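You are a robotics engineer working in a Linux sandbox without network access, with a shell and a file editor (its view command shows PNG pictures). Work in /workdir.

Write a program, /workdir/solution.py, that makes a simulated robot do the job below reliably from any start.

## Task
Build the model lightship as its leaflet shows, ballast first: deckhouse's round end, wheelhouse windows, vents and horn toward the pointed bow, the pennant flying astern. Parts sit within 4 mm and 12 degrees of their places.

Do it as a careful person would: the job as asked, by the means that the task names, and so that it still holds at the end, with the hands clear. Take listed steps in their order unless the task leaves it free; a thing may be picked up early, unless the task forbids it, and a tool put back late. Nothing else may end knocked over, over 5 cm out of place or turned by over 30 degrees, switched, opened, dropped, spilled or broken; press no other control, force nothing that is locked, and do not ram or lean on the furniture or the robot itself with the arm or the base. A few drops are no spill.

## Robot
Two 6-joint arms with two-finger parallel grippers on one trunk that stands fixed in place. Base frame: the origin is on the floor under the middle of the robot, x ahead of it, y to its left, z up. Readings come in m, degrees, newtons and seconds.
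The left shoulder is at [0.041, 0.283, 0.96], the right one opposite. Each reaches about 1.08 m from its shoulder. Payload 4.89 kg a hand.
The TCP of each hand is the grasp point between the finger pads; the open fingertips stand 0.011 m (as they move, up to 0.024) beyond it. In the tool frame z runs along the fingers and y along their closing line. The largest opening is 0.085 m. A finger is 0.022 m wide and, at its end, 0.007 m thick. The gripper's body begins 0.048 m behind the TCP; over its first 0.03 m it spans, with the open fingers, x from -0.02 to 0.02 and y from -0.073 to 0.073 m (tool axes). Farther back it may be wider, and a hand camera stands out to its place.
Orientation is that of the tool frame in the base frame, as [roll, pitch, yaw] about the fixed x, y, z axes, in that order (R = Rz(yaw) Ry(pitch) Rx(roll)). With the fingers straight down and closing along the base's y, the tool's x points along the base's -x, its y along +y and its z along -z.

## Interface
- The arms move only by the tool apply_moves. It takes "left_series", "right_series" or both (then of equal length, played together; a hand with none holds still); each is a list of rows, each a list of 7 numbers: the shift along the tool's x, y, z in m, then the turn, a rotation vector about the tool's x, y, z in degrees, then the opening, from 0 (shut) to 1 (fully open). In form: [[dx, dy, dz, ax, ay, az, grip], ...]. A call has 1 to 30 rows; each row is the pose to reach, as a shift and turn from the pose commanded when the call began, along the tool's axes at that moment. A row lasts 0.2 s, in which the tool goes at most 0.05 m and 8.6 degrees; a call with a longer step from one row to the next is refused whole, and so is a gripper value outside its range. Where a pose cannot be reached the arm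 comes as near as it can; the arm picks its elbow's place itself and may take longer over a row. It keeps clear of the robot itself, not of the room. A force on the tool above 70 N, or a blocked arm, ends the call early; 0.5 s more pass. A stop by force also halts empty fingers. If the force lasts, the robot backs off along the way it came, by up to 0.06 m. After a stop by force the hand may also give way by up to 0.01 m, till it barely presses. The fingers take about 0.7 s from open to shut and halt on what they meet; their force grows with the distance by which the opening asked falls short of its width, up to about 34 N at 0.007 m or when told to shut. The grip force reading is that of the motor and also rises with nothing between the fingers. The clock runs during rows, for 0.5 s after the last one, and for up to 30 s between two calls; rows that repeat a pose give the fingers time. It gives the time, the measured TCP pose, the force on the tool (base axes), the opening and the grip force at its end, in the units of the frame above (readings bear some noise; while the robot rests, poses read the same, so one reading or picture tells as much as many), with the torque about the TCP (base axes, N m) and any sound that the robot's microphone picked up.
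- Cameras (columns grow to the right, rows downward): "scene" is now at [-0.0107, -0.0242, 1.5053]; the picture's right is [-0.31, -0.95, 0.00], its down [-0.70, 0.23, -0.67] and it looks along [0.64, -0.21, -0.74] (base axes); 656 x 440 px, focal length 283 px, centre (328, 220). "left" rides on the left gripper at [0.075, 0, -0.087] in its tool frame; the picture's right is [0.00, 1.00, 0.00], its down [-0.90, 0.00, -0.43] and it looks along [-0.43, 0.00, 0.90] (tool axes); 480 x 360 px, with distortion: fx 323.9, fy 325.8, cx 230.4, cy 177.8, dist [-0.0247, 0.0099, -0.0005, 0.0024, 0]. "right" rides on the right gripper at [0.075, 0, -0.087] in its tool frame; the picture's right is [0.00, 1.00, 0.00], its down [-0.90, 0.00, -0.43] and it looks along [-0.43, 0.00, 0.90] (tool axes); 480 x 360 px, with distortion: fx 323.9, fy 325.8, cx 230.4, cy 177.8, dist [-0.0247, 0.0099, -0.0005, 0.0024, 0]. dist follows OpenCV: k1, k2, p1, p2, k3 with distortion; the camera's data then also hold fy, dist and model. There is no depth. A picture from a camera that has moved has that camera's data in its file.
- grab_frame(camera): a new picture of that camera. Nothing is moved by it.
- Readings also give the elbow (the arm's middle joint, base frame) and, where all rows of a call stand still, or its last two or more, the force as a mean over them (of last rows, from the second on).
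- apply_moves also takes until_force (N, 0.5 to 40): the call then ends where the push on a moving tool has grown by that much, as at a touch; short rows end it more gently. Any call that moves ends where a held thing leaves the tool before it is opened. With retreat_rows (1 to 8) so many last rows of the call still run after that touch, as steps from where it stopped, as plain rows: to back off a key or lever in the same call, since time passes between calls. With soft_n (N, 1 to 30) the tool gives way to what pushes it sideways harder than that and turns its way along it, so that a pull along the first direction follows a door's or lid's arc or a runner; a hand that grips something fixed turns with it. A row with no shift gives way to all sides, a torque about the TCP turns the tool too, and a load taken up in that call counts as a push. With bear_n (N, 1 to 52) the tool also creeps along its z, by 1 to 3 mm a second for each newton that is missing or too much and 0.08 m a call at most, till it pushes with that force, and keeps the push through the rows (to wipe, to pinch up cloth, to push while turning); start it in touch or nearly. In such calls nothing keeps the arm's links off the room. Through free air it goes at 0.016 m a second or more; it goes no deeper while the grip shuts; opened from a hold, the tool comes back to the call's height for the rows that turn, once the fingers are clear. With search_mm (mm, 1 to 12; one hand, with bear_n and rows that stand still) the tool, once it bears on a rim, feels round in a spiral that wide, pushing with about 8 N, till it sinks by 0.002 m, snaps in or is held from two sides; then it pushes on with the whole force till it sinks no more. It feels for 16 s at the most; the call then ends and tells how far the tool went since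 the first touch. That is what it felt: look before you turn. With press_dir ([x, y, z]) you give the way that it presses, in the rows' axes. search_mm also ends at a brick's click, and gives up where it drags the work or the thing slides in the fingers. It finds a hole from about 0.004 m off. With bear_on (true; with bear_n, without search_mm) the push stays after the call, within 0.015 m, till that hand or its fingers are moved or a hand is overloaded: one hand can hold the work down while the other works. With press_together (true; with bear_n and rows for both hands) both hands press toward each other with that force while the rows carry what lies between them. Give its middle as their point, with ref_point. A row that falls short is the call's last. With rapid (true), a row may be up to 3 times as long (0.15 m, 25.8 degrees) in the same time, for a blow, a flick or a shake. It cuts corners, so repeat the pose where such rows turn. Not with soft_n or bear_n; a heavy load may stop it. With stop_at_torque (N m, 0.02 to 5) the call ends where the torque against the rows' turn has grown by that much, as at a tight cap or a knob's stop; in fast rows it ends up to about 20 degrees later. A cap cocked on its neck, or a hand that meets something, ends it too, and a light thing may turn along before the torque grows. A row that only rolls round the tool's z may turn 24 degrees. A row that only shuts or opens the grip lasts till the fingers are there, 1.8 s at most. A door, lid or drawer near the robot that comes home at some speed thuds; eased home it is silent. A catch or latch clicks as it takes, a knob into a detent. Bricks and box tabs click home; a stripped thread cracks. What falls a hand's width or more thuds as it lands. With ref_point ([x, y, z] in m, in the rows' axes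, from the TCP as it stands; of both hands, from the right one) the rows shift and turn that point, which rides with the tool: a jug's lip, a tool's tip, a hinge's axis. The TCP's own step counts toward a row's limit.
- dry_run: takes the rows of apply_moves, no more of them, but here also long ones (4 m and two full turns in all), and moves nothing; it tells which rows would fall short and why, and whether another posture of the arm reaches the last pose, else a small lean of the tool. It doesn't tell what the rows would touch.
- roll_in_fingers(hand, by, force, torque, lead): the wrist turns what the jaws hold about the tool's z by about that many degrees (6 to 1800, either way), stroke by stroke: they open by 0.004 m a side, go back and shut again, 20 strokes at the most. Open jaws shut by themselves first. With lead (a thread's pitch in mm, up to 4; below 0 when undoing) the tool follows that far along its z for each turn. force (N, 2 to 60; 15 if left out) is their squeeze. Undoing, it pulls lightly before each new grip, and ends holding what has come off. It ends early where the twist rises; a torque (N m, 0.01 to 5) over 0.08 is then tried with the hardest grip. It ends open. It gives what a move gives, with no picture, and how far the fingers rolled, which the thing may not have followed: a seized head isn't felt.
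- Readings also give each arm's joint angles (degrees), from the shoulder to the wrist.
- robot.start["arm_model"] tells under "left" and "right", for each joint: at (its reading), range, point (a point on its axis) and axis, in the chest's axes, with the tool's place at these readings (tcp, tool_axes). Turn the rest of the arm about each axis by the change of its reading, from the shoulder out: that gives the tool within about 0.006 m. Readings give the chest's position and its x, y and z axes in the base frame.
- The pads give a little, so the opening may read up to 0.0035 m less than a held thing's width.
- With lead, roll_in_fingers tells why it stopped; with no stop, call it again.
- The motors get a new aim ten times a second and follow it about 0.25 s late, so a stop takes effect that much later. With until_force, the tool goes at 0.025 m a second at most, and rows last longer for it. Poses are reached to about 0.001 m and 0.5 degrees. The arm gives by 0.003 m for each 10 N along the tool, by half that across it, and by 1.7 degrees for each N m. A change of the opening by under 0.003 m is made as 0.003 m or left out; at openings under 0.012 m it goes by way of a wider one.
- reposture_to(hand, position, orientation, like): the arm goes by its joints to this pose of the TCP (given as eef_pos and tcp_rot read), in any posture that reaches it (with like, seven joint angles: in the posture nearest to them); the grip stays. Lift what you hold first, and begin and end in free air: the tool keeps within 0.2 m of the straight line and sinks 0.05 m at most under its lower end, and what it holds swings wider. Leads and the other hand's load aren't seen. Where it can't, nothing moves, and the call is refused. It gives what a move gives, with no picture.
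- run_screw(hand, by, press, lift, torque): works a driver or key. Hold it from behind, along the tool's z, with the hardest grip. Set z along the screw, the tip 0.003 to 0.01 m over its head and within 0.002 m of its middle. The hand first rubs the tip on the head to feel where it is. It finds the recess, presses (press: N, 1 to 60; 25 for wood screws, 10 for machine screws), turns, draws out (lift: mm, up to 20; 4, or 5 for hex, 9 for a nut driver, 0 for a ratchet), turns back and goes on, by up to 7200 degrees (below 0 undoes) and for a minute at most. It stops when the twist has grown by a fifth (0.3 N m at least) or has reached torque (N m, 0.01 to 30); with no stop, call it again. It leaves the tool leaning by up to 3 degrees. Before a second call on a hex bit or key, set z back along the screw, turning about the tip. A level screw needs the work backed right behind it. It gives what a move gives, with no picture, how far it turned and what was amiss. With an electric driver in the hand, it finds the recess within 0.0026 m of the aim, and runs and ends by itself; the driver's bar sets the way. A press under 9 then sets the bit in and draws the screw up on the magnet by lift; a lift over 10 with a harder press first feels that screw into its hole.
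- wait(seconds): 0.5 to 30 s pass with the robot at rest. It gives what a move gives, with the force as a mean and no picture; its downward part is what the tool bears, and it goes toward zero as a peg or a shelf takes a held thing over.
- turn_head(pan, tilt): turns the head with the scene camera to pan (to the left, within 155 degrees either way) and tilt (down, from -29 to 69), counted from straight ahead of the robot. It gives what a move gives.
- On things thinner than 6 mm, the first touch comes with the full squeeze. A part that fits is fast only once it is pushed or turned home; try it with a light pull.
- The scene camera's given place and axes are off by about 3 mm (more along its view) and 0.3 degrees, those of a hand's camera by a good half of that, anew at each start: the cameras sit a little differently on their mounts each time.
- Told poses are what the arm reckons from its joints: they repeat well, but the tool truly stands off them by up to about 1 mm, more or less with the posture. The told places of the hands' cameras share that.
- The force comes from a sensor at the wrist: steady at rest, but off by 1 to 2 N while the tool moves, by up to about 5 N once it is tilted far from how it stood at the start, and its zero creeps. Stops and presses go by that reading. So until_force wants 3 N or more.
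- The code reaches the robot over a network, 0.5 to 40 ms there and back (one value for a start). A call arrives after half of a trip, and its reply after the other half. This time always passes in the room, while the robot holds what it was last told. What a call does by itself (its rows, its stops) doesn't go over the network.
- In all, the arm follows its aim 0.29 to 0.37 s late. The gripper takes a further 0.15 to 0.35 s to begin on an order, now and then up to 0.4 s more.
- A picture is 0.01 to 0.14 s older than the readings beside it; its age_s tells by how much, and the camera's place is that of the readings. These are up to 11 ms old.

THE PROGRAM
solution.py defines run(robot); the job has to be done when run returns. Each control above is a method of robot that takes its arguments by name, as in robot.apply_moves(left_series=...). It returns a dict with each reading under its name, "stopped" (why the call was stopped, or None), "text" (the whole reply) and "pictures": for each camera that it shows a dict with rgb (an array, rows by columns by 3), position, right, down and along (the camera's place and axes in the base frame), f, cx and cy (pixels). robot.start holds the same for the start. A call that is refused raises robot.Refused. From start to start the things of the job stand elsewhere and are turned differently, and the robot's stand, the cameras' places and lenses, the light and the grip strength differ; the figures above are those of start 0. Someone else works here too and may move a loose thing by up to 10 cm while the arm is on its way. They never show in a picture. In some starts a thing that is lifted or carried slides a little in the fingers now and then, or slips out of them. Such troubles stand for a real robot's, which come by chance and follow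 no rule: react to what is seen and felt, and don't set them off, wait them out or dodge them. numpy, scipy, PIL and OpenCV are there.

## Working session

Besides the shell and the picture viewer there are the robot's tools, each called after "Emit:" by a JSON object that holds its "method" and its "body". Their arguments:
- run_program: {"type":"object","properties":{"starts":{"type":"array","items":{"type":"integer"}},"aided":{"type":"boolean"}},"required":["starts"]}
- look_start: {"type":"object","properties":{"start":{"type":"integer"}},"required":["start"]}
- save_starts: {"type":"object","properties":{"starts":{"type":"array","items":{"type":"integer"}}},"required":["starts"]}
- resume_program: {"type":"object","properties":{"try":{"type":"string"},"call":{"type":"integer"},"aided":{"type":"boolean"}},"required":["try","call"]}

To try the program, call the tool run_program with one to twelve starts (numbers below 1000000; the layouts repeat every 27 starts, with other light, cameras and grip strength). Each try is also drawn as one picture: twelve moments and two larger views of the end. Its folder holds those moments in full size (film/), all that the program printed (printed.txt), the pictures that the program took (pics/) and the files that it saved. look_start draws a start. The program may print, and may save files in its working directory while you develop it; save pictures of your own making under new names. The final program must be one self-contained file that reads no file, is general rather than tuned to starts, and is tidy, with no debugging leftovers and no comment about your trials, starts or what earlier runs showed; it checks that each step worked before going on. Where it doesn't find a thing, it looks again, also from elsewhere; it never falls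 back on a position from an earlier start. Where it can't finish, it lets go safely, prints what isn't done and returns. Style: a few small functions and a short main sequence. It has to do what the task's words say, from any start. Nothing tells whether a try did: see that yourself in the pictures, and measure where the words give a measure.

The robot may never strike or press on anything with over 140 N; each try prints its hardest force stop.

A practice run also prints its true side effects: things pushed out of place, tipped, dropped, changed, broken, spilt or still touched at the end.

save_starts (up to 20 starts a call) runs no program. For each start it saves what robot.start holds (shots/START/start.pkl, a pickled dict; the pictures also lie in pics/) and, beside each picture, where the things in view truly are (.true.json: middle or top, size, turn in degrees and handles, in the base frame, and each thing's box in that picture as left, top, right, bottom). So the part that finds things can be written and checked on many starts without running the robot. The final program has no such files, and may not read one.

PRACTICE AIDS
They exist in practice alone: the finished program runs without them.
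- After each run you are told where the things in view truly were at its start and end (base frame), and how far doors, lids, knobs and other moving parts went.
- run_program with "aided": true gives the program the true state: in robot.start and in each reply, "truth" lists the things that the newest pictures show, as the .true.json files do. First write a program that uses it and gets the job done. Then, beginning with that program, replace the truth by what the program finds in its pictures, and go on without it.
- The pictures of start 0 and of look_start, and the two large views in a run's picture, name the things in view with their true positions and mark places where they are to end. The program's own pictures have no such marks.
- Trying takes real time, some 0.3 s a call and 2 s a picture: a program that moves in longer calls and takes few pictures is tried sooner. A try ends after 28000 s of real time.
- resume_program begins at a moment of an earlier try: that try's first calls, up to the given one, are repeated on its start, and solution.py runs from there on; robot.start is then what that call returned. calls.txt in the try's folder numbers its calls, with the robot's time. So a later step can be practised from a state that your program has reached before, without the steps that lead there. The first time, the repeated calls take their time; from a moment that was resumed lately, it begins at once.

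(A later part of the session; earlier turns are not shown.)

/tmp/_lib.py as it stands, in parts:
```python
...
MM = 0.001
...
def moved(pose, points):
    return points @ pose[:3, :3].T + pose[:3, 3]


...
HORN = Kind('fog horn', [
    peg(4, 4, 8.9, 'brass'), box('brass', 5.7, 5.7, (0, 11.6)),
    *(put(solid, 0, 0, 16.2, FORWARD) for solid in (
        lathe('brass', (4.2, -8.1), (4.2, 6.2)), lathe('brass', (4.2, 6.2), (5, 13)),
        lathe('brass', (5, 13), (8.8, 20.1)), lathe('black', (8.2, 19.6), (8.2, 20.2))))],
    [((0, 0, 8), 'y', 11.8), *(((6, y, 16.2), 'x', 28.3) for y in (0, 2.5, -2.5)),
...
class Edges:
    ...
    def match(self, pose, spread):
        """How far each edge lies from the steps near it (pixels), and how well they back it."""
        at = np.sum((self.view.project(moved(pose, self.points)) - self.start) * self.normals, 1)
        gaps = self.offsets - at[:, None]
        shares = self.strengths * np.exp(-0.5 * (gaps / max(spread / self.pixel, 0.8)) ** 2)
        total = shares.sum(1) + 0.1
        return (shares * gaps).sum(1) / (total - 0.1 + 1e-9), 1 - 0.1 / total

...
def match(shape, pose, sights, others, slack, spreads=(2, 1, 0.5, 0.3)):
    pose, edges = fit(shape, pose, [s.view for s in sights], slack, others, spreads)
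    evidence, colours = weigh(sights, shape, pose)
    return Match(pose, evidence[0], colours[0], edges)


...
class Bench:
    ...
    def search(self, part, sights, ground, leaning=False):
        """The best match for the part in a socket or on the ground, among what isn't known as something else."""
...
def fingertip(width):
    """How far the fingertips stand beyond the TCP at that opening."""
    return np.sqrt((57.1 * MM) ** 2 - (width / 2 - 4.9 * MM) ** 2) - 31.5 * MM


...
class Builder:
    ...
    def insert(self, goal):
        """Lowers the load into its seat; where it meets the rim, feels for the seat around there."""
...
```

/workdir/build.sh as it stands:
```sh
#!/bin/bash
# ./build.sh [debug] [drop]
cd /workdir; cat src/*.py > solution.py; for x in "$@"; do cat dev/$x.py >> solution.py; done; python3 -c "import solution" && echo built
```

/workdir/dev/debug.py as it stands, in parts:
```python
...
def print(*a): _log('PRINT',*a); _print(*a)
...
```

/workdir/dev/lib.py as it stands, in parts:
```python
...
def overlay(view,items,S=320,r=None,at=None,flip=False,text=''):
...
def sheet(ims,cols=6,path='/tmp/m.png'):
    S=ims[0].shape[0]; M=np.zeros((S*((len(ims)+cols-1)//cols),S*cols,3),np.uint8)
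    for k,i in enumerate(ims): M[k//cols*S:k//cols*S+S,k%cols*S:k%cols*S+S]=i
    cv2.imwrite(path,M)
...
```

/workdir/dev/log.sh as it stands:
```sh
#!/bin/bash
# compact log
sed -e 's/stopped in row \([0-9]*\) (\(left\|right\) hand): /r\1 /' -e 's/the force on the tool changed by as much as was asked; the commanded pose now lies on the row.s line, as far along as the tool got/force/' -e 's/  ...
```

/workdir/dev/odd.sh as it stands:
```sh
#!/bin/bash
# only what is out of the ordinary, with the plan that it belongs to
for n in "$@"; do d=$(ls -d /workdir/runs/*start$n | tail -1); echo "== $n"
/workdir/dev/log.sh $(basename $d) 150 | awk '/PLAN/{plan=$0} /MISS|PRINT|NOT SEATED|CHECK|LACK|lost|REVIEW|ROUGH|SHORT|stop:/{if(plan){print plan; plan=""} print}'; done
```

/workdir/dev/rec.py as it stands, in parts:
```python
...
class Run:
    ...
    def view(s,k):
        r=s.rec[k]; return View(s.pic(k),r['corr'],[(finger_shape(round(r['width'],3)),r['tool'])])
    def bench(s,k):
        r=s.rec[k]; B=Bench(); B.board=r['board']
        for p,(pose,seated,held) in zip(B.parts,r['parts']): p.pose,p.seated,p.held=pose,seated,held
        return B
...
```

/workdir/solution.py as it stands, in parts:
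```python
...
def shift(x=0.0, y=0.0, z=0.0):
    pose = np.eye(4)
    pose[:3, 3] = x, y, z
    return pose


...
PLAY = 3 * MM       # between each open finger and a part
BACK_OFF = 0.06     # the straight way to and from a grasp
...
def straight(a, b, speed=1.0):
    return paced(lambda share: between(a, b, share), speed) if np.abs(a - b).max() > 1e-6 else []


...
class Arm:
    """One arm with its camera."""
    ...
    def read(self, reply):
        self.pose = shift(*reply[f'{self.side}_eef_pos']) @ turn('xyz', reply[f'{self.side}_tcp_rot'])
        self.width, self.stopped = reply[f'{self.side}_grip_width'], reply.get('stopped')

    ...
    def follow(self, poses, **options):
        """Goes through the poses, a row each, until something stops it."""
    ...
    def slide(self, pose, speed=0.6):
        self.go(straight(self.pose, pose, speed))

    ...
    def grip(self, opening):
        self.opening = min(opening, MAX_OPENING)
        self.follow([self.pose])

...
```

Emit:
{"method": "run_program", "body": {"starts": [252,267,248,247,253,265]}}

```text
start 252: the program ran to its end; ended at 1146 s after 584 calls; force stops 0; side effects: none; picture: runs/025_start252/film.png
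truly, at the start (base frame, m): ballast block middle [0.882, 0.203, 0.762], turned 179.0 degrees; deckhouse middle [0.859, -0.4, 0.761], turned 43.0 degrees; blue pennant middle [0.87, 0.252, 0.783], turned -100.0 degrees; skylight middle [0.596, 0.128, 0.762], turned 20.0 degrees; mast middle [0.666, 0.277, 0.814], turned -91.0 degrees; lifeboat middle [0.688, -0.073, 0.762], turned -104.0 degrees; cowl vent middle [0.592, -0.014, 0.77], turned 37.0 degrees; ship funnel middle [0.579, -0.161, 0.782], turned 76.0 degrees; cowl vent middle [0.593, -0.239, 0.77], turned 177.0 degrees; wheelhouse middle [0.594, -0.292, 0.77], turned 121.0 degrees; mast middle [0.646, -0.473, 0.815], turned -92.0 degrees; fog horn middle [0.562, -0.394, 0.75], turned -9.0 degrees; windlass middle [0.68, -0.2, 0.764], turned 1.0 degrees; masthead lantern middle [0.573, 0.229, 0.758], turned -156.0 degrees; masthead lantern middle [0.57, 0.34, 0.752], turned 50.0 degrees; lightship hull middle [0.776, -0.096, 0.791], turned -92.0 degrees
truly, at the end (base frame, m): deckhouse middle [0.776, -0.096, 0.841], turned -91.0 degrees; blue pennant middle [0.782, 0.104, 0.851], turned -92.0 degrees; skylight middle [0.78, 0.052, 0.83], turned 88.0 degrees; mast middle [0.779, 0.012, 0.874], turned -106.0 degrees; lifeboat middle [0.778, -0.038, 0.86], turned -91.0 degrees; cowl vent middle [0.777, -0.074, 0.868], turned -91.0 degrees; ship funnel middle [0.776, -0.1, 0.88], turned 83.0 degrees; cowl vent middle [0.776, -0.125, 0.868], turned -91.0 degrees; wheelhouse middle [0.774, -0.158, 0.868], turned -92.0 degrees; mast middle [0.773, -0.204, 0.874], turned -60.0 degrees; fog horn middle [0.774, -0.164, 0.9], turned -92.0 degrees; windlass middle [0.772, -0.25, 0.833], turned 88.0 degrees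; masthead lantern middle [0.774, -0.203, 0.947], turned 168.0 degrees; masthead lantern middle [0.779, 0.012, 0.947], turned -115.0 degrees
fog horn: the left arm stopped short: None
fog horn: the left arm stopped short: None
fog horn: the left arm stopped short: None
The lightship is built.

start 267: the program ran to its end; ended at 1055 s after 591 calls; force stops 0; side effects: none; picture: runs/025_start267/film.png
truly, at the start (base frame, m): ballast block middle [0.799, 0.234, 0.762], turned -55.0 degrees; deckhouse middle [0.944, -0.382, 0.761], turned 76.0 degrees; blue pennant middle [0.608, 0.199, 0.783], turned 15.0 degrees; skylight middle [0.631, 0.264, 0.762], turned 116.0 degrees; mast middle [0.66, 0.333, 0.814], turned -85.0 degrees; lifeboat middle [0.615, 0.035, 0.762], turned -149.0 degrees; cowl vent middle [0.639, 0.115, 0.77], turned 33.0 degrees; ship funnel middle [0.722, -0.463, 0.776], turned 62.0 degrees; wheelhouse middle [0.637, -0.155, 0.77], turned 160.0 degrees; mast middle [0.725, -0.415, 0.815], turned -85.0 degrees; fog horn middle [0.742, -0.374, 0.764], turned -106.0 degrees; windlass middle [0.655, -0.335, 0.764], turned -142.0 degrees; masthead lantern middle [0.88, 0.31, 0.764], turned 82.0 degrees; masthead lantern middle [0.873, 0.192, 0.764], turned 103.0 degrees; lightship hull middle [0.812, -0.026, 0.791], turned -85.0 degrees
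truly, at the end (base frame, m): deckhouse middle [0.813, -0.026, 0.841], turned -85.0 degrees; blue pennant middle [0.795, 0.174, 0.851], turned -85.0 degrees; skylight middle [0.799, 0.122, 0.83], turned 95.0 degrees; mast middle [0.802, 0.082, 0.874], turned -91.0 degrees; lifeboat middle [0.808, 0.032, 0.86], turned -85.0 degrees; cowl vent middle [0.811, -0.004, 0.868], turned -85.0 degrees; ship funnel middle [0.813, -0.031, 0.88], turned 131.0 degrees; cowl vent middle [0.815, -0.055, 0.868], turned -85.0 degrees; wheelhouse middle [0.818, -0.088, 0.868], turned -85.0 degrees; mast middle [0.821, -0.133, 0.874], turned -66.0 degrees; fog horn middle [0.818, -0.093, 0.9], turned -85.0 degrees; windlass middle [0.825, -0.18, 0.833], turned 95.0 degrees; masthead lantern middle [0.803, 0.082, 0.947], turned 74.0 degrees; masthead lantern middle [0.821, -0.133, 0.947], turned 165.0 degrees
truly, parts that move: gift box right side turns from 90 (shut) to 0 (open) degrees: 0 at the start, 0 to 0 on the way, 0 at the end; gift box right lid wing turns from 90 (shut) to 0 (open) degrees: 0 at the start, 0 to 0 on the way, 0 at the end; gift box right front ear turns from 90 (shut) to 0 (open) degrees: -0 at the start, -0 to -0 on the way, -0 at the end; gift box right back ear turns from 90 (shut) to 0 (open) degrees: 0 at the start, 0 to 0 on the way, 0 at the end
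windlass: the right arm stopped short: stopped in row 11 (right hand): the held thing left the tool; the commanded pose is now the measured one
The lightship is built.

start 248: the program ran to its end; ended at 939 s after 524 calls; force stops 0; side effects: none; picture: runs/025_start248/film.png
truly, at the start (base frame, m): ballast block middle [0.866, 0.367, 0.762], turned -62.0 degrees; deckhouse middle [0.779, -0.303, 0.761], turned 121.0 degrees; blue pennant middle [0.674, 0.386, 0.783], turned -91.0 degrees; skylight middle [0.5, 0.443, 0.756], turned 113.0 degrees; mast middle [0.593, 0.443, 0.814], turned -84.0 degrees; lifeboat middle [0.649, 0.298, 0.754], turned -72.0 degrees; cowl vent middle [0.556, 0.073, 0.77], turned -19.0 degrees; ship funnel middle [0.735, -0.188, 0.782], turned 110.0 degrees; cowl vent middle [0.532, 0.128, 0.764], turned -74.0 degrees; wheelhouse middle [0.872, -0.249, 0.77], turned 143.0 degrees; mast middle [0.669, -0.303, 0.815], turned -84.0 degrees; fog horn middle [0.791, -0.158, 0.756], turned 60.0 degrees; windlass middle [0.627, -0.187, 0.764], turned -10.0 degrees; masthead lantern middle [0.864, 0.461, 0.764], turned -52.0 degrees; masthead lantern middle [0.529, 0.342, 0.764], turned 65.0 degrees; lightship hull middle [0.75, 0.087, 0.791], turned -84.0 degrees
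truly, at the end (base frame, m): deckhouse middle [0.751, 0.087, 0.841], turned -84.0 degrees; blue pennant middle [0.73, 0.286, 0.851], turned -84.0 degrees; skylight middle [0.735, 0.234, 0.83], turned 96.0 degrees; mast middle [0.739, 0.195, 0.874], turned -114.0 degrees; lifeboat middle [0.745, 0.146, 0.86], turned 96.0 degrees; cowl vent middle [0.754, 0.058, 0.868], turned -85.0 degrees; ship funnel middle [0.751, 0.084, 0.88], turned 120.0 degrees; cowl vent middle [0.749, 0.109, 0.868], turned -83.0 degrees; wheelhouse middle [0.757, 0.025, 0.868], turned -84.0 degrees; mast middle [0.761, -0.02, 0.874], turned -65.0 degrees; fog horn middle [0.757, 0.02, 0.9], turned -84.0 degrees; windlass middle [0.765, -0.067, 0.833], turned -84.0 degrees; masthead lantern middle [0.739, 0.195, 0.947], turned -77.0 degrees; masthead lantern middle [0.761, -0.02, 0.947], turned 38.0 degrees
The lightship is built.

start 247: the program ran to its end; ended at 937 s after 521 calls; force stops 0; side effects: none; picture: runs/025_start247/film.png
truly, at the start (base frame, m): ballast block middle [0.581, 0.323, 0.762], turned -25.0 degrees; deckhouse middle [0.847, -0.344, 0.761], turned -85.0 degrees; blue pennant middle [0.586, 0.121, 0.777], turned 116.0 degrees; skylight middle [0.619, 0.223, 0.762], turned -179.0 degrees; mast middle [0.652, 0.34, 0.814], turned -85.0 degrees; lifeboat middle [0.624, 0.022, 0.762], turned 112.0 degrees; cowl vent middle [0.705, -0.002, 0.77], turned -180.0 degrees; ship funnel middle [0.786, -0.414, 0.782], turned 13.0 degrees; cowl vent middle [0.663, -0.38, 0.753], turned -84.0 degrees; wheelhouse middle [0.945, -0.356, 0.77], turned 46.0 degrees; mast middle [0.712, -0.407, 0.815], turned -85.0 degrees; fog horn middle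 [0.652, -0.27, 0.756], turned 5.0 degrees; windlass middle [0.601, -0.12, 0.758], turned 80.0 degrees; masthead lantern middle [0.881, 0.321, 0.764], turned 30.0 degrees; masthead lantern middle [0.694, 0.269, 0.764], turned 108.0 degrees; lightship hull middle [0.801, -0.019, 0.791], turned -85.0 degrees
truly, at the end (base frame, m): deckhouse middle [0.802, -0.018, 0.841], turned -86.0 degrees; blue pennant middle [0.786, 0.18, 0.851], turned -86.0 degrees; skylight middle [0.79, 0.129, 0.83], turned -85.0 degrees; mast middle [0.793, 0.089, 0.874], turned -96.0 degrees; lifeboat middle [0.798, 0.041, 0.86], turned 94.0 degrees; cowl vent middle [0.8, 0.004, 0.868], turned -86.0 degrees; ship funnel middle [0.802, -0.022, 0.88], turned 41.0 degrees; cowl vent middle [0.804, -0.047, 0.868], turned -86.0 degrees; wheelhouse middle [0.806, -0.08, 0.868], turned -86.0 degrees; mast middle [0.81, -0.126, 0.874], turned -18.0 degrees; fog horn middle [0.806, -0.085, 0.9], turned -86.0 degrees; windlass middle [0.813, -0.173, 0.833], turned 95.0 degrees; masthead lantern middle [0.793, 0.089, 0.947], turned 20.0 degrees; masthead lantern middle [0.81, -0.126, 0.947], turned 107.0 degrees
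The lightship is built.

start 253: the program ran to its end; ended at 767 s after 441 calls; force stops 0; side effects: ship horn on the floor; picture: runs/025_start253/film.png
truly, at the start (base frame, m): ballast block middle [0.607, 0.255, 0.762], turned -137.0 degrees; deckhouse middle [0.75, -0.328, 0.761], turned -98.0 degrees; blue pennant middle [0.592, 0.311, 0.783], turned -30.0 degrees; skylight middle [0.553, 0.142, 0.756], turned -112.0 degrees; mast middle [0.662, 0.41, 0.814], turned -94.0 degrees; lifeboat middle [0.623, 0.033, 0.762], turned 105.0 degrees; cowl vent middle [0.692, 0.216, 0.77], turned -23.0 degrees; ship funnel middle [0.525, -0.285, 0.776], turned -39.0 degrees; cowl vent middle [0.566, -0.249, 0.77], turned 176.0 degrees; wheelhouse middle [0.557, -0.177, 0.77], turned -29.0 degrees; mast middle [0.609, -0.338, 0.815], turned -94.0 degrees; fog horn middle [0.536, 0.092, 0.747], turned -126.0 degrees; windlass middle [0.684, -0.246, 0.765], turned 136.0 degrees; masthead lantern middle [0.707, 0.289, 0.764], turned -177.0 degrees; masthead lantern middle [0.83, 0.269, 0.764], turned 180.0 degrees; blue child t-shirt middle [0.776, 0.582, 0.762], its own corners (two of the hem, then the upper outer ends) [[0.724, 0.562, 0.743], [0.78, 0.587, 0.742], [0.804, 0.518, 0.741], [0.74, 0.7, 0.741]], the middle of its top edge [0.824, 0.614, 0.742], 22% lying open
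truly, at the end (base frame, m): deckhouse middle [0.756, 0.031, 0.841], turned -94.0 degrees; blue pennant middle [0.592, 0.311, 0.783], turned -30.0 degrees; skylight middle [0.553, 0.142, 0.756], turned -112.0 degrees; mast middle [0.662, 0.41, 0.814], turned -94.0 degrees; lifeboat middle [0.76, 0.09, 0.86], turned 86.0 degrees; cowl vent middle [0.757, 0.053, 0.868], turned -95.0 degrees; ship funnel middle [0.756, 0.027, 0.88], turned -5.0 degrees; cowl vent middle [0.754, 0.003, 0.868], turned -94.0 degrees; wheelhouse middle [0.751, -0.03, 0.868], turned -94.0 degrees; mast middle [0.609, -0.338, 0.815], turned -94.0 degrees; fog horn middle [0.189, -0.446, 0.013], turned 27.0 degrees; windlass middle [0.684, -0.246, 0.765], turned 136.0 degrees; masthead lantern middle [0.707, 0.289, 0.764], turned -177.0 degrees; masthead lantern middle [0.83, 0.269, 0.764], turned 180.0 degrees
deckhouse: the right arm stopped short: stopped in row 5 (right hand): the held thing left the tool; the commanded pose is now the measured one
lifeboat: the fingers shut to 0 mm, not on it
fog horn: the left arm stopped short: stopped in row 5 (left hand): the held thing left the tool; the commanded pose is now the measured one
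Giving up: the fog horn is not to be found.
Not in place: fog horn, pennant, windlass, skylight, mast, mast, lantern, lantern.

start 265: the program ran to its end; ended at 949 s after 513 calls; force stops 0; side effects: none; picture: runs/025_start265/film.png
truly, at the start (base frame, m): ballast block middle [0.554, 0.205, 0.76], turned -69.0 degrees; deckhouse middle [0.761, -0.482, 0.761], turned -29.0 degrees; blue pennant middle [0.91, 0.268, 0.783], turned -156.0 degrees; skylight middle [0.855, 0.232, 0.762], turned 78.0 degrees; mast middle [0.651, 0.307, 0.814], turned -93.0 degrees; lifeboat middle [0.578, 0.024, 0.762], turned -9.0 degrees; cowl vent middle [0.62, -0.082, 0.77], turned 113.0 degrees; ship funnel middle [0.551, -0.291, 0.757], turned 83.0 degrees; cowl vent middle [0.662, -0.205, 0.77], turned 94.0 degrees; wheelhouse middle [0.61, -0.496, 0.764], turned 135.0 degrees; mast middle [0.613, -0.442, 0.815], turned -93.0 degrees; fog horn middle [0.542, -0.196, 0.75], turned -15.0 degrees; windlass middle [0.562, -0.373, 0.764], turned -30.0 degrees; masthead lantern middle [0.701, 0.235, 0.764], turned 92.0 degrees; masthead lantern middle [0.811, 0.26, 0.764], turned 156.0 degrees; lightship hull middle [0.752, -0.069, 0.791], turned -93.0 degrees
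truly, at the end (base frame, m): deckhouse middle [0.752, -0.069, 0.841], turned -94.0 degrees; blue pennant middle [0.762, 0.131, 0.851], turned -93.0 degrees; skylight middle [0.759, 0.079, 0.83], turned -93.0 degrees; mast middle [0.758, 0.039, 0.874], turned -108.0 degrees; lifeboat middle [0.756, -0.01, 0.86], turned -94.0 degrees; cowl vent middle [0.754, -0.047, 0.868], turned -94.0 degrees; ship funnel middle [0.752, -0.073, 0.88], turned 101.0 degrees; cowl vent middle [0.75, -0.097, 0.868], turned -94.0 degrees; wheelhouse middle [0.748, -0.131, 0.868], turned -94.0 degrees; mast middle [0.747, -0.177, 0.874], turned -49.0 degrees; fog horn middle [0.747, -0.136, 0.9], turned -94.0 degrees; windlass middle [0.744, -0.223, 0.833], turned -93.0 degrees; masthead lantern middle [0.746, -0.177, 0.947], turned 158.0 degrees; masthead lantern middle [0.758, 0.039, 0.947], turned 133.0 degrees
The lightship is built.
```

```bash
cd /workdir; dev/odd.sh 253 252 | cut -c1-260; grep SHORT runs/025_start252/log.txt | cut -c100-500; grep -c "ran out" runs/025_*/log.txt; grep -h "ran out" runs/025_start267/log.txt | head -20; grep -n -A6 "PLAN fog horn" runs/025_start253/log.txt | cut -c1-200
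```

```text
== 253
[73 148 349 v19] PLAN deckhouse R cost 0.4 (grasp 0.0 w50) lean 0,0 tilt 0 from [360.2 19.8 15.3] 2s
[82 170 394 v20] stop: r5 the held thing left the tool; the commanded pose is now the measured one [0.7, -0.1, -0.2] | 
[82 170 394 v20] PRINT deckhouse: the right arm stopped short: r5 the held thing left the tool; the commanded pose is now the measured one
[91 182 415 v22] CHECK FAILED 2 e0.22
[181 338 757 v44] PLAN lifeboat L cost 4.4 (grasp 1.2 w21) lean 31,30 tilt 1 from [8.9 -132.2 16.1] 2s
[187 351 783 v45] PRINT lifeboat: the fingers shut to 0 mm, not on it
[203 373 824 v49] PLAN lifeboat L cost 5.9 (grasp 2.6 w21) lean 5,45 tilt 50 from [-86.8 -163.3 15.8] 0s
[218 395 878 v52] MISS [0.3 0. 11.1]mm [-0.1 0. 0.3]d
[290 522 1327 v68] PLAN fog horn L cost 6.3 (grasp 2.8 w28) lean 5,5 tilt 86 from [-44.6 -223.8 2.1] STOP at [-16.3 -147.2 10.9] tilt 86 134s
[300 572 1407 v69] MISS [0. -4.2 -0.6]mm [-0. -0.3 -0.1]d
[309 583 1433 v71] PLAN fog horn L cost 10.0 (grasp 3.6 w28) lean 31,60 tilt 91 from [-9.9 -155. 7.9] STOP at [-90. -120. 20.] tilt 0 5s
[317 602 1466 v72] stop: r5 the held thing left the tool; the commanded pose is now the measured one [0.9, -0.2, -0.3] | 
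[317 602 1467 v72] PRINT fog horn: the left arm stopped short: r5 the held thing left the tool; the commanded pose is now the measured one
[326 614 1486 v74] lost: ['fog horn']
[364 660 1567 v86] lost: ['fog horn']
[440 750 1733 v110] lost: ['fog horn']
[440 750 1733 v110] PRINT Giving up: the fog horn is not to be found.
[441 767 1755 v110] PRINT Not in place: fog horn, pennant, windlass, skylight, mast, mast, lantern, lantern.
== 252
[260 462 1104 v60] PLAN fog horn L cost 13.5 (grasp 6.4 w30) lean 49,60 tilt 89 from [305.9 -203.1 3.9] STOP at [-2. -174.8 24.2] tilt 90 17s
[263 494 1152 v60] SHORT 39 asked [-173.7 -1069.2 361.6]mm [3. -49.4 5.9]d off [-46.3 3.8 -35.3]mm [-0.2 -0.1 0.3]d left_force: [1.1, -0.5, 1.1] | lef
[263 494 1152 v60] PRINT fog horn: the left arm stopped short: None
[274 515 1204 v62] PLAN fog horn L cost 17.1 (grasp 8.8 w30) lean 50,60 tilt 91 from [305.8 -202.6 3.8] STOP at [-2. -174.8 24.2] tilt 90 16s
[277 544 1244 v62] SHORT 39 asked [-176.5 -1066.9 364.6]mm [2.9 -49.7 5.6]d off [-50. 3.4 -37.2]mm [-0.1 0.1 0.1]d left_force: [0.7, -0.6, 1.0] | left
[277 544 1244 v62] PRINT fog horn: the left arm stopped short: None
[288 565 1298 v64] PLAN fog horn L cost 20.3 (grasp 11.9 w30) lean 50,60 tilt 92 from [306.1 -202.5 4.1] STOP at [-2. -174.8 24.2] tilt 90 19s
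[291 596 1339 v64] SHORT 39 asked [-173.2 -1067.8 367.5]mm [2.7 -50.1 5.8]d off [-49.1 1.6 -33.5]mm [-0.5 0.1 0.1]d left_force: [1.2, -0.2, 0.3] | lef
[291 596 1339 v64] PRINT fog horn: the left arm stopped short: None
[302 616 1481 v66] PLAN fog horn R cost 7.7 (grasp 6.4 w30) lean 11,23 tilt 93 from [305.9 -202.7 4.2] STOP at [-231.5 -39.7 10.3] tilt 90 113s
[313 670 1575 v67] MISS [-0.2 -3.6 0.1]mm [0.3 0.2 0.1]d
[542 1074 2416 v116] PLAN lantern L cost 6.2 (grasp 1.2 w24) lean 26,60 tilt 86 from [-430.2 -217.4 6.8] 1s
[583 1142 2515 v126] REVIEW [] [0.79, 0.84, 0.77, 0.86, 0.86, 0.88, 0.82, 0.84, 0.78, 0.7, 0.8, 0.82, 0.84, 0.83]
[584 1146 2522 v126] PRINT The lightship is built.
3.8 -35.3]mm [-0.2 -0.1  0.3]d left_force: [1.1, -0.5, 1.1] | left_joint angles: [62.1, 64.7, 0.0, 52.4, 150.4, 129.1, 43.3] | left hand out of reach, approached as far as the arm can: row 16 (row 16: the arm would meet the other arm; short by 0.005 m and 0.0 degrees)
3.4 -37.2]mm [-0.1  0.1  0.1]d left_force: [0.7, -0.6, 1.0] | left_joint angles: [62.1, 64.6, 0.0, 52.2, 150.3, 129.3, 43.4] | left hand out of reach, approached as far as the arm can: row 16 (row 16: the arm would meet the other arm; short by 0.007 m and 0.0 degrees)
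1.6 -33.5]mm [-0.5  0.1  0.1]d left_force: [1.2, -0.2, 0.3] | left_joint angles: [62.1, 65.3, 0.0, 51.1, 149.8, 129.7, 43.6] | left hand out of reach, approached as far as the arm can: row 16 (row 16: the arm would meet the other arm; short by 0.005 m and 0.0 degrees)
runs/025_start247/log.txt:0
runs/025_start248/log.txt:1
runs/025_start252/log.txt:0
runs/025_start253/log.txt:0
runs/025_start265/log.txt:0
runs/025_start267/log.txt:0
105:[290 522 1327 v68] PLAN fog horn L cost 6.3 (grasp 2.8 w28) lean 5,5 tilt 86 from [ -44.6 -223.8    2.1] STOP at [ -16.3 -147.2   10.9] tilt 86 134s
106-[293 557 1373 v69]    pregrasp q0.97 e0.72 [-0.3 -0.6 -0.7]mm [-1.   0.4  0.1]d
107-[297 563 1385 v69]    taken w28.4
108-[300 572 1407 v69]    MISS [ 0.  -4.2 -0.6]mm [-0.  -0.3 -0.1]d
109-[309 583 1427 v71]    board e0.77 [ 0.1 -0.3  0.4]mm [-0.  0. -0.]d
110-[309 583 1428 v71]    search fog horn q1.01 c2.7 e0.74 at [  -9.9 -155.     7.9] tilt 91
111:[309 583 1433 v71] PLAN fog horn L cost 10.0 (grasp 3.6 w28) lean 31,60 tilt 91 from [  -9.9 -155.     7.9] STOP at [ -90. -120.   20.] tilt 0 5s
112-[312 594 1446 v72]    pregrasp q0.88 e0.62 [ 0.2 -0.4 -0.1]mm [-1.1 -0.5  0.3]d
113-[316 601 1461 v72]    taken w28.0
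114-[317 602 1466 v72]    stop: stopped in row 5 (left hand): the held thing left the tool; the commanded pose is now the measured one [0.9, -0.2, -0.3] | 
115-[317 602 1467 v72] PRINT fog horn: the left arm stopped short: stopped in row 5 (left hand): the held thing left the tool; the commanded pose is now the measured one
116-[317 602 1467 v72] MISHAP
117-[326 614 1484 v74]    board e0.74 [ 0.2 -0.5  0.5]mm [ 0.   0.  -0.1]d
```

View /workdir/runs/025_start253/film.png

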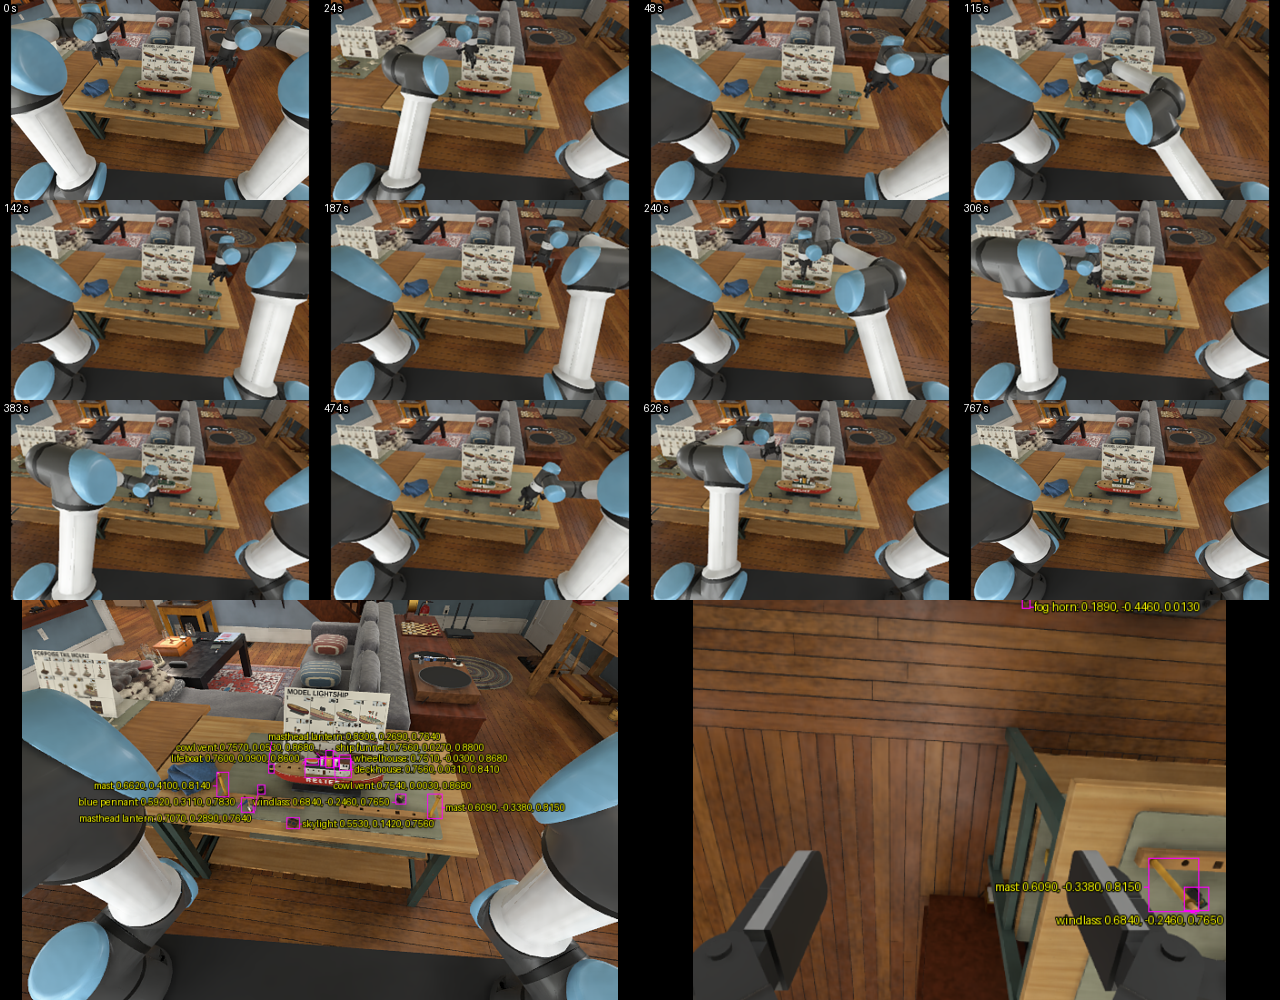

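```bash
cd /workdir; export OMP_NUM_THREADS=1; cat > dev/slips.py <<'EOF'
import glob,re,collections
tot=collections.Counter(); sl=collections.Counter()
for f in sorted(glob.glob('/workdir/runs/0*/log.txt')):
    key=None; n=0
    for l in open(f):
        m=re.search(r'PLAN (.*) [LR] cost \S+ \(grasp (\S+) w(\d+).*?lean (\S+) tilt (\S+)',l)
        if m: key=(m[1],m[3]); plan=m
        m=re.search(r'\[(\d+) (\d+).*taken w(\S+)',l)
        if m and key: tot[key]+=1; tk=m; n+=1
        if key and 'PRINT' in l and ('left the tool' in l or 'slipped out' in l):
            sl[key]+=1; c=re.match(r'\[(\d+) (\d+)',l)
            print(f.split('/')[3],key,'grasp',plan[2],'lean',plan[4],'tilt',plan[5],'w',tk[3],'take#',n,'calls after',int(c[1])-int(tk[1]),'s',int(c[2])-int(tk[2]),re.findall(r'row \d+',l))
print({k:(sl[k],v) for k,v in sorted(tot.items())})
EOF
python3 dev/slips.py; cat > /tmp/t1.py <<'EOF'
import sys; sys.path.insert(0,'/workdir/dev')
from rec import *
R=Run('025_start253'); ims=[]
for k in (70,71,72):
    B=R.bench(72); ims.append(overlay(R.view(k),[(HORN.shape,B.parts[7].pose)],S=320,r=50,text=str(k)))
sheet(ims,3)
n=R.rec[73]['nominal']; print(n.round(4)*[1,1,1,1000]); print('axis ends in tool',moved(n,np.array([[-8.1,0,16.2],[20.1,0,16.2]])*MM)*1000, fingertip(.028))
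EOF
python3 /tmp/t1.py
```

```text
013_start108 ('cowl vent', '15') grasp 0.0 lean 0,0 tilt 0 w 14.5 take# 7 calls after 1 s 1 ['row 5']
013_start108 ('lifeboat', '21') grasp 0.6 lean 2,0 tilt 2 w 19.5 take# 14 calls after 1 s 3 ['row 9']
013_start111 ('wheelhouse', '40') grasp 0.0 lean 15,15 tilt 0 w 39.9 take# 7 calls after 1 s 3 ['row 9']
014_start125 ('deckhouse', '50') grasp 0.0 lean 0,0 tilt 0 w 49.9 take# 2 calls after 1 s 2 ['row 5']
014_start130 ('fog horn', '28') grasp 4.4 lean 15,75 tilt 88 w 28.9 take# 9 calls after 1 s 2 ['row 5']
014_start139 ('lifeboat', '21') grasp 1.2 lean 31,30 tilt 1 w 19.9 take# 7 calls after 1 s 1 ['row 4']
014_start140 ('pennant', '12') grasp 1.2 lean 0,0 tilt 0 w 12.2 take# 12 calls after 1 s 2 ['row 7']
015_start162 ('funnel', '22') grasp 2.0 lean 31,60 tilt 91 w 22.0 take# 23 calls after 1 s 3 ['row 14']
015_start162 ('lantern', '24') grasp 0.6 lean 8,8 tilt 86 w 23.2 take# 53 calls after 1 s 1 ['row 1']
015_start163 ('cowl vent', '18') grasp 4.1 lean 20,20 tilt 91 w 14.4 take# 6 calls after 26 s 64 ['row 4']
015_start164 ('skylight', '34') grasp 5.6 lean 1,64 tilt 151 w 34.0 take# 34 calls after 1 s 5 ['row 20']
015_start164 ('skylight', '34') grasp 8.6 lean 45,19 tilt 150 w 34.0 take# 35 calls after 1 s 4 ['row 18']
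020_start199 ('deckhouse', '50') grasp 0.0 lean 0,0 tilt 0 w 50.0 take# 2 calls after 1 s 1 ['row 5']
020_start199 ('fog horn', '18') grasp 4.4 lean 4,4 tilt 87 w 17.2 take# 9 calls after 1 s 3 ['row 11']
020_start199 ('fog horn', '18') grasp 4.4 lean 3,3 tilt 88 w 17.2 take# 10 calls after 1 s 3 ['row 13']
021_start202 ('windlass', '17') grasp 0.8 lean 1,0 tilt 1 w 11.9 take# 14 calls after 32 s 52 ['row 4']
022_start204 ('windlass', '17') grasp 2.0 lean 13,13 tilt 92 w 15.6 take# 11 calls after 2 s 6 ['row 5']
022_start205 ('ballast', '26') grasp 0.6 lean 11,0 tilt 11 w 26.3 take# 1 calls after 1 s 1 ['row 4']
022_start205 ('pennant', '12') grasp 1.2 lean 0,0 tilt 0 w 12.0 take# 11 calls after 1 s 2 ['row 9']
023_start213 ('fog horn', '28') grasp 3.6 lean 31,30 tilt 8 w 28.3 take# 8 calls after 1 s 3 ['row 13']
024_start243 ('pennant', '12') grasp 2.6 lean 15,15 tilt 1 w 12.1 take# 14 calls after 12 s 14 []
025_start253 ('deckhouse', '50') grasp 0.0 lean 0,0 tilt 0 w 50.0 take# 2 calls after 1 s 1 ['row 5']
025_start253 ('fog horn', '28') grasp 3.6 lean 31,60 tilt 91 w 28.0 take# 10 calls after 1 s 1 ['row 5']
025_start267 ('windlass', '17') grasp 0.8 lean 0,0 tilt 0 w 15.9 take# 11 calls after 1 s 3 ['row 11']
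{('ballast', '26'): (1, 54), ('ballast', '60'): (0, 7), ('cowl vent', '13'): (0, 36), ('cowl vent', '14'): (0, 1), ('cowl vent', '15'): (1, 96), ('cowl vent', '18'): (1, 23), ('cowl vent', '37'): (0, 1), ('cowl vent', '49'): (0, 21), ('cowl vent', '8'): (0, 1), ('deckhouse', '50'): (3, 51), ('fog horn', '12'): (0, 44), ('fog horn', '18'): (2, 4), ('fog horn', '28'): (3, 38), ('fog horn', '30'): (0, 7), ('fog horn', '37'): (0, 1), ('funnel', '21'): (0, 2), ('funnel', '22'): (1, 52), ('lantern', '24'): (1, 79), ('lifeboat', '16'): (0, 1), ('lifeboat', '21'): (2, 68), ('lifeboat', '32'): (0, 3), ('lifeboat', '49'): (0, 26), ('mast', '11'): (0, 26), ('mast', '16'): (0, 108), ('pennant', '12'): (3, 61), ('pennant', '4'): (0, 1), ('skylight', '30'): (0, 49), ('skylight', '32'): (0, 1), ('skylight', '34'): (2, 12), ('wheelhouse', '36'): (0, 6), ('wheelhouse', '40'): (1, 53), ('windlass', '12'): (0, 1), ('windlass', '17'): (3, 37), ('windlass', '24'): (0, 19)}
[[  -0.     -0.5     0.87  -13.4 ]
 [  -1.      0.     -0.      6.  ]
 [  -0.     -0.87   -0.5    29.7 ]
 [   0.      0.      0.   1000.  ]]
axis ends in tool [[  0.66  14.1   21.62]
 [  0.66 -14.1   21.62]] 0.02487020489584902
```

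View /tmp/m.png

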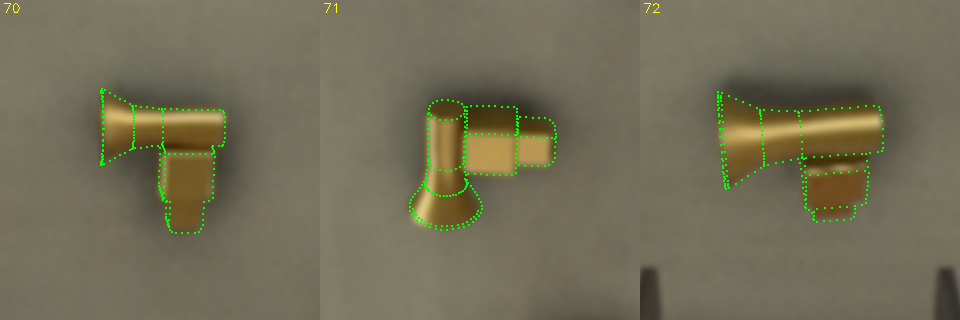

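```bash
cd /workdir; cat > dev/slips.py <<'EOF'
import glob,re,numpy as np
V=lambda s:np.array(s.split(),float)
for f in sorted(glob.glob('/workdir/runs/0*/log.txt')):
    key=None; pend=None
    for l in open(f):
        m=re.search(r'PLAN (.*) [LR] cost \S+ \(grasp (\S+) w(\d+).*?lean (\S+) tilt (\S+) from \[(.*?)\]',l)
        if m:
            if pend: print(pend,'moved',(V(m[6])-V(plan[6])).round(),'tilt',m[5]); pend=None
            key=(m[1],m[3]); plan=m
        if key and 'PRINT' in l and ('left the tool' in l or 'slipped out' in l):
            pend=f"{f.split('/')[3]} {key} g{plan[2]} lean {plan[4]} tilt {plan[5]} {re.findall(r'row .[0-9]*',l)} at {V(plan[6]).round()}"
    if pend: print(pend,'LOST')
EOF
python3 dev/slips.py
```

```text
013_start108 ('cowl vent', '15') g0.0 lean 0,0 tilt 0 ['row 5'] at [ 253. -179.   25.] moved [-2.  3.  0.] tilt 1
013_start108 ('lifeboat', '21') g0.6 lean 2,0 tilt 2 ['row 9'] at [  -9. -178.   15.] moved [  7. -17.  -8.] tilt 77
013_start111 ('wheelhouse', '40') g0.0 lean 15,15 tilt 0 ['row 9'] at [367. -73.  25.] moved [-46.  43.  -8.] tilt 84
014_start125 ('deckhouse', '50') g0.0 lean 0,0 tilt 0 ['row 5'] at [323.  87.  15.] moved [ 2. 11.  0.] tilt 0
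014_start130 ('fog horn', '28') g4.4 lean 15,75 tilt 88 ['row 5'] at [ -10. -176.    7.] moved [20.  2. -0.] tilt 92
014_start139 ('lifeboat', '21') g1.2 lean 31,30 tilt 1 ['row 4'] at [ -55. -173.   16.] LOST
014_start140 ('pennant', '12') g1.2 lean 0,0 tilt 0 ['row 7'] at [-305.  -46.   40.] moved [28. 20.  0.] tilt 0
015_start162 ('funnel', '22') g2.0 lean 31,60 tilt 91 ['row 14'] at [ -12. -175.   12.] moved [-6.  3. -0.] tilt 90
015_start162 ('lantern', '24') g0.6 lean 8,8 tilt 86 ['row 1'] at [-316.   98.   12.] moved [ 0. -8.  7.] tilt 0
015_start163 ('cowl vent', '18') g4.1 lean 20,20 tilt 91 ['row 4'] at [-250. -151.    8.] moved [ 1.  1. -0.] tilt 88
015_start164 ('skylight', '34') g5.6 lean 1,64 tilt 151 ['row 20'] at [-353. -232.   10.] moved [330. 143.   4.] tilt 150
015_start164 ('skylight', '34') g8.6 lean 45,19 tilt 150 ['row 18'] at [-23. -89.  14.] moved [404. -31.  54.] tilt 0
020_start199 ('deckhouse', '50') g0.0 lean 0,0 tilt 0 ['row 5'] at [360.  20.  15.] moved [ 0. 10.  0.] tilt 0
020_start199 ('fog horn', '18') g4.4 lean 4,4 tilt 87 ['row 11'] at [ -45. -224.    2.] moved [30. 21.  2.] tilt 88
020_start199 ('fog horn', '18') g4.4 lean 3,3 tilt 88 ['row 13'] at [ -14. -203.    3.] moved [-21.  34.   4.] tilt 88
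021_start202 ('windlass', '17') g0.8 lean 1,0 tilt 1 ['row 4'] at [ 341. -211.   13.] moved [-2.  0.  0.] tilt 1
022_start204 ('windlass', '17') g2.0 lean 13,13 tilt 92 ['row 5'] at [384. -54.  13.] moved [-395. -120.   -0.] tilt 93
022_start205 ('ballast', '26') g0.6 lean 11,0 tilt 11 ['row 4'] at [-423. -192.   15.] moved [-16.  12.  -2.] tilt 7
022_start205 ('pennant', '12') g1.2 lean 0,0 tilt 0 ['row 9'] at [-272. -198.   34.] moved [-16.  57. -15.] tilt 46
023_start213 ('fog horn', '28') g3.6 lean 31,30 tilt 8 ['row 13'] at [ 341. -100.   19.] moved [-66.  47. -11.] tilt 90
024_start243 ('pennant', '12') g2.6 lean 15,15 tilt 1 [] at [-230. -166.   39.] moved [-116.  110.  -30.] tilt 63
025_start253 ('deckhouse', '50') g0.0 lean 0,0 tilt 0 ['row 5'] at [360.  20.  15.] moved [ 1. -1.  0.] tilt 0
025_start253 ('fog horn', '28') g3.6 lean 31,60 tilt 91 ['row 5'] at [ -10. -155.    8.] LOST
025_start267 ('windlass', '17') g0.8 lean 0,0 tilt 0 ['row 11'] at [ 295. -183.   19.] moved [-33. 120.  -8.] tilt 98
```

```bash
cd /workdir; cat > dev/fling.py <<'EOF'


def run(robot):
    arm=Arm.__new__(Arm); arm.robot,arm.side,arm.sign,arm.load=robot,SIDE,1 if SIDE=='left' else -1,None
    arm.read(robot.wait(seconds=0.5)); arm.opening=W+2*PLAY
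    tool=arm.pose@shift(z=BACK_OFF+DEEPER)
    arm.slide(tool@shift(z=-0.03)); arm.follow(straight(arm.pose,tool,0.12)+[tool],until_force=10); print(arm.stopped,tool[:3,2])
    arm.grip(max(0,W-SQUEEZE)); r=robot.wait(seconds=0.5); print('width',arm.width,r[SIDE+'_grasp_force'])
    arm.follow(straight(arm.pose,shift(z=0.029)@arm.pose,0.3)); print(arm.stopped)
    r=robot.wait(seconds=3); print(r[SIDE+'_grip_width'],r[SIDE+'_grasp_force'])
    arm.follow(straight(arm.pose,shift(z=0.15)@arm.pose)); robot.grab_frame(camera=SIDE)
EOF
./build.sh fling; echo "SIDE,W,SQUEEZE,DEEPER='left',0.0283,0.003,0" >> solution.py; sed -n '310,318p' runs/025_start253/calls.txt
```

```text
built
310 593.5 s apply_moves
311 594.5 s wait
312 594.6 s grab_frame
313 595.9 s apply_moves
314 598.3 s apply_moves
315 599.5 s apply_moves
316 600.9 s apply_moves
317 602.2 s apply_moves
318 603.3 s wait
```

Emit:
{"method": "resume_program", "body": {"try": "025_start253", "call": 312}}

```text
start 253: the program ran to its end; ended at 608 s after 9 calls; force stops 0; side effects: ship horn on the floor; picture: runs/026_start253/film.png
truly, at the start (base frame, m): ballast block middle [0.607, 0.255, 0.762], turned -137.0 degrees; deckhouse middle [0.75, -0.328, 0.761], turned -98.0 degrees; blue pennant middle [0.592, 0.311, 0.783], turned -30.0 degrees; skylight middle [0.553, 0.142, 0.756], turned -112.0 degrees; mast middle [0.662, 0.41, 0.814], turned -94.0 degrees; lifeboat middle [0.623, 0.033, 0.762], turned 105.0 degrees; cowl vent middle [0.692, 0.216, 0.77], turned -23.0 degrees; ship funnel middle [0.525, -0.285, 0.776], turned -39.0 degrees; cowl vent middle [0.566, -0.249, 0.77], turned 176.0 degrees; wheelhouse middle [0.557, -0.177, 0.77], turned -29.0 degrees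; mast middle [0.609, -0.338, 0.815], turned -94.0 degrees; fog horn middle [0.536, 0.092, 0.747], turned -126.0 degrees; windlass middle [0.684, -0.246, 0.765], turned 136.0 degrees; masthead lantern middle [0.707, 0.289, 0.764], turned -177.0 degrees; masthead lantern middle [0.83, 0.269, 0.764], turned 180.0 degrees; blue child t-shirt middle [0.776, 0.582, 0.762], its own corners (two of the hem, then the upper outer ends) [[0.724, 0.562, 0.743], [0.78, 0.587, 0.742], [0.804, 0.518, 0.741], [0.74, 0.7, 0.741]], the middle of its top edge [0.824, 0.614, 0.742], 22% lying open
truly, at the end (base frame, m): deckhouse middle [0.756, 0.031, 0.841], turned -94.0 degrees; blue pennant middle [0.592, 0.311, 0.783], turned -30.0 degrees; skylight middle [0.553, 0.142, 0.756], turned -112.0 degrees; lifeboat middle [0.76, 0.09, 0.86], turned 86.0 degrees; cowl vent middle [0.757, 0.053, 0.868], turned -95.0 degrees; ship funnel middle [0.756, 0.027, 0.88], turned -5.0 degrees; cowl vent middle [0.754, 0.003, 0.868], turned -94.0 degrees; wheelhouse middle [0.751, -0.03, 0.868], turned -94.0 degrees; mast middle [0.609, -0.338, 0.815], turned -94.0 degrees; fog horn middle [0.532, 0.08, 0.75], turned -69.0 degrees; windlass middle [0.684, -0.246, 0.765], turned 136.0 degrees; masthead lantern middle [0.707, 0.289, 0.764], turned -177.0 degrees; masthead lantern middle [0.83, 0.269, 0.764], turned 180.0 degrees; lightship hull middle [0.755, 0.032, 0.791], turned -94.0 degrees; lightship project board middle [0.815, 0.028, 0.753], turned -94.0 degrees; lightship leaflet middle [0.971, 0.017, 0.879], turned -94.0 degrees
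None [ 0.51326266 -0.01697938 -0.8580636 ]
width 0.028 17.4
None
0.028 17.4
```

```bash
cd /workdir; tail -10 runs/026_start253/calls.txt; ls runs/026_start253/pics runs/026_start253/film; sed -i 's/    arm.follow(straight(arm.pose,shift(z=0.15)@arm.pose)); robot.grab_frame(camera=SIDE)/    robot.grab_frame(camera=SIDE); arm.follow(straight(arm.pose,shift(z=0.15)@arm.pose)); print(arm.stopped,arm.pose[2,3]-tool[2,3]); robot.grab_frame(camera=SIDE); robot.wait(seconds=3); robot.grab_frame(camera=SIDE)/' dev/fling.py
```

```text
312 594.6 s grab_frame
313 595.6 s wait
314 596.8 s apply_moves
315 599.2 s apply_moves
316 600.4 s apply_moves
317 601.4 s wait
318 602.8 s apply_moves
319 606.3 s wait
320 607.6 s apply_moves
321 607.6 s grab_frame
runs/026_start253/film:
00_0s.png
01_24s.png
02_42s.png
03_106s.png
04_135s.png
05_169s.png
06_216s.png
07_257s.png
08_323s.png
09_403s.png
10_474s.png
11_608s.png

runs/026_start253/pics:
352_left.json
352_left.png
361_left.json
361_left.png
```

View /workdir/runs/026_start253/film.png

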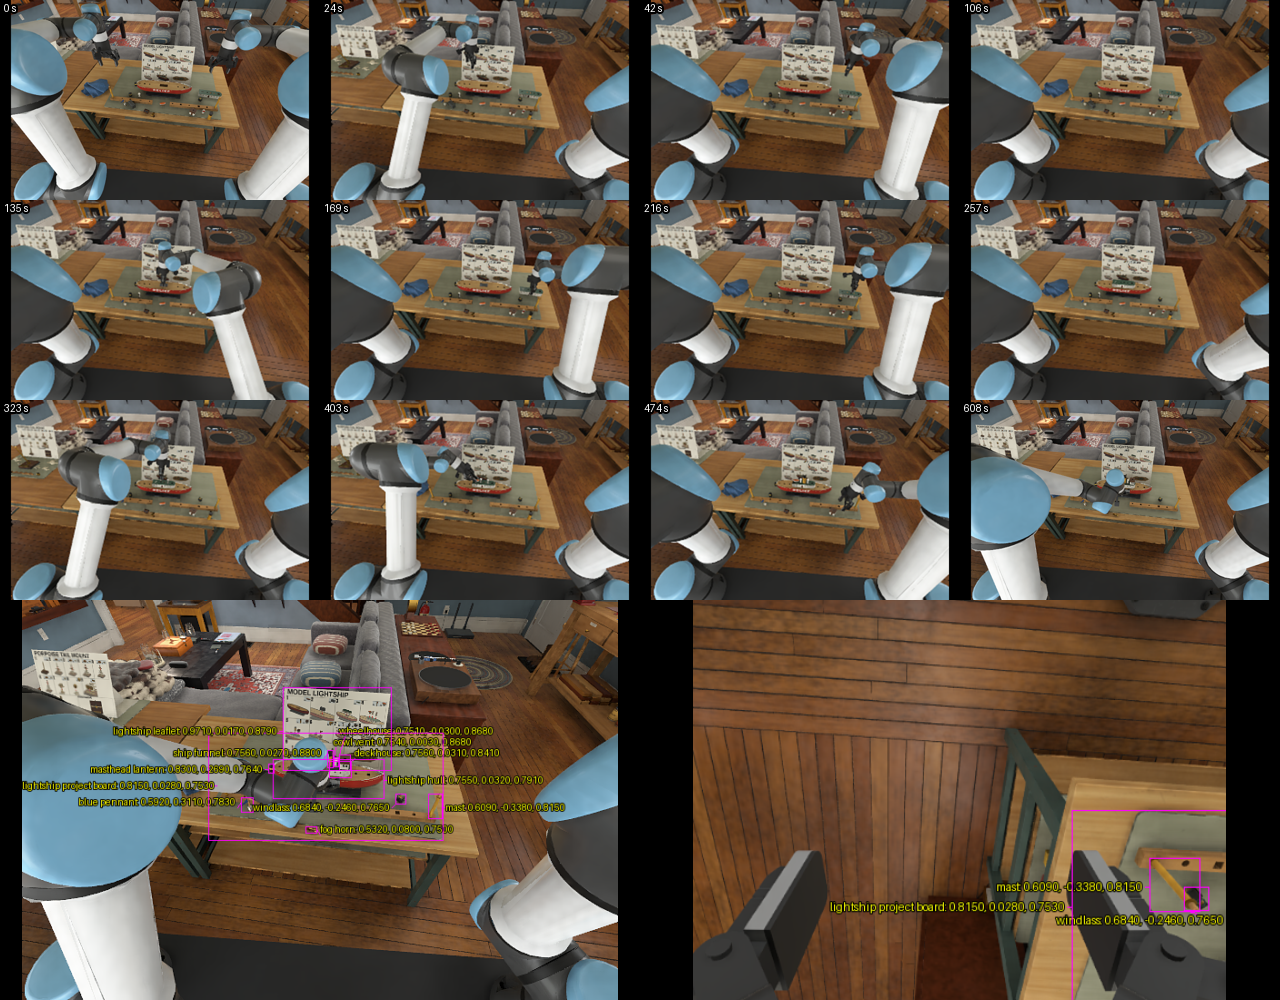

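```bash
cd /workdir; sed -i 's/shift(z=0.15)@arm.pose/shift(INWARD,0,0.12)@arm.pose/' dev/fling.py; ./build.sh fling; echo "SIDE,W,SQUEEZE,DEEPER,INWARD='left',0.0283,1,0,0.07" >> solution.py
```

```text
built
```

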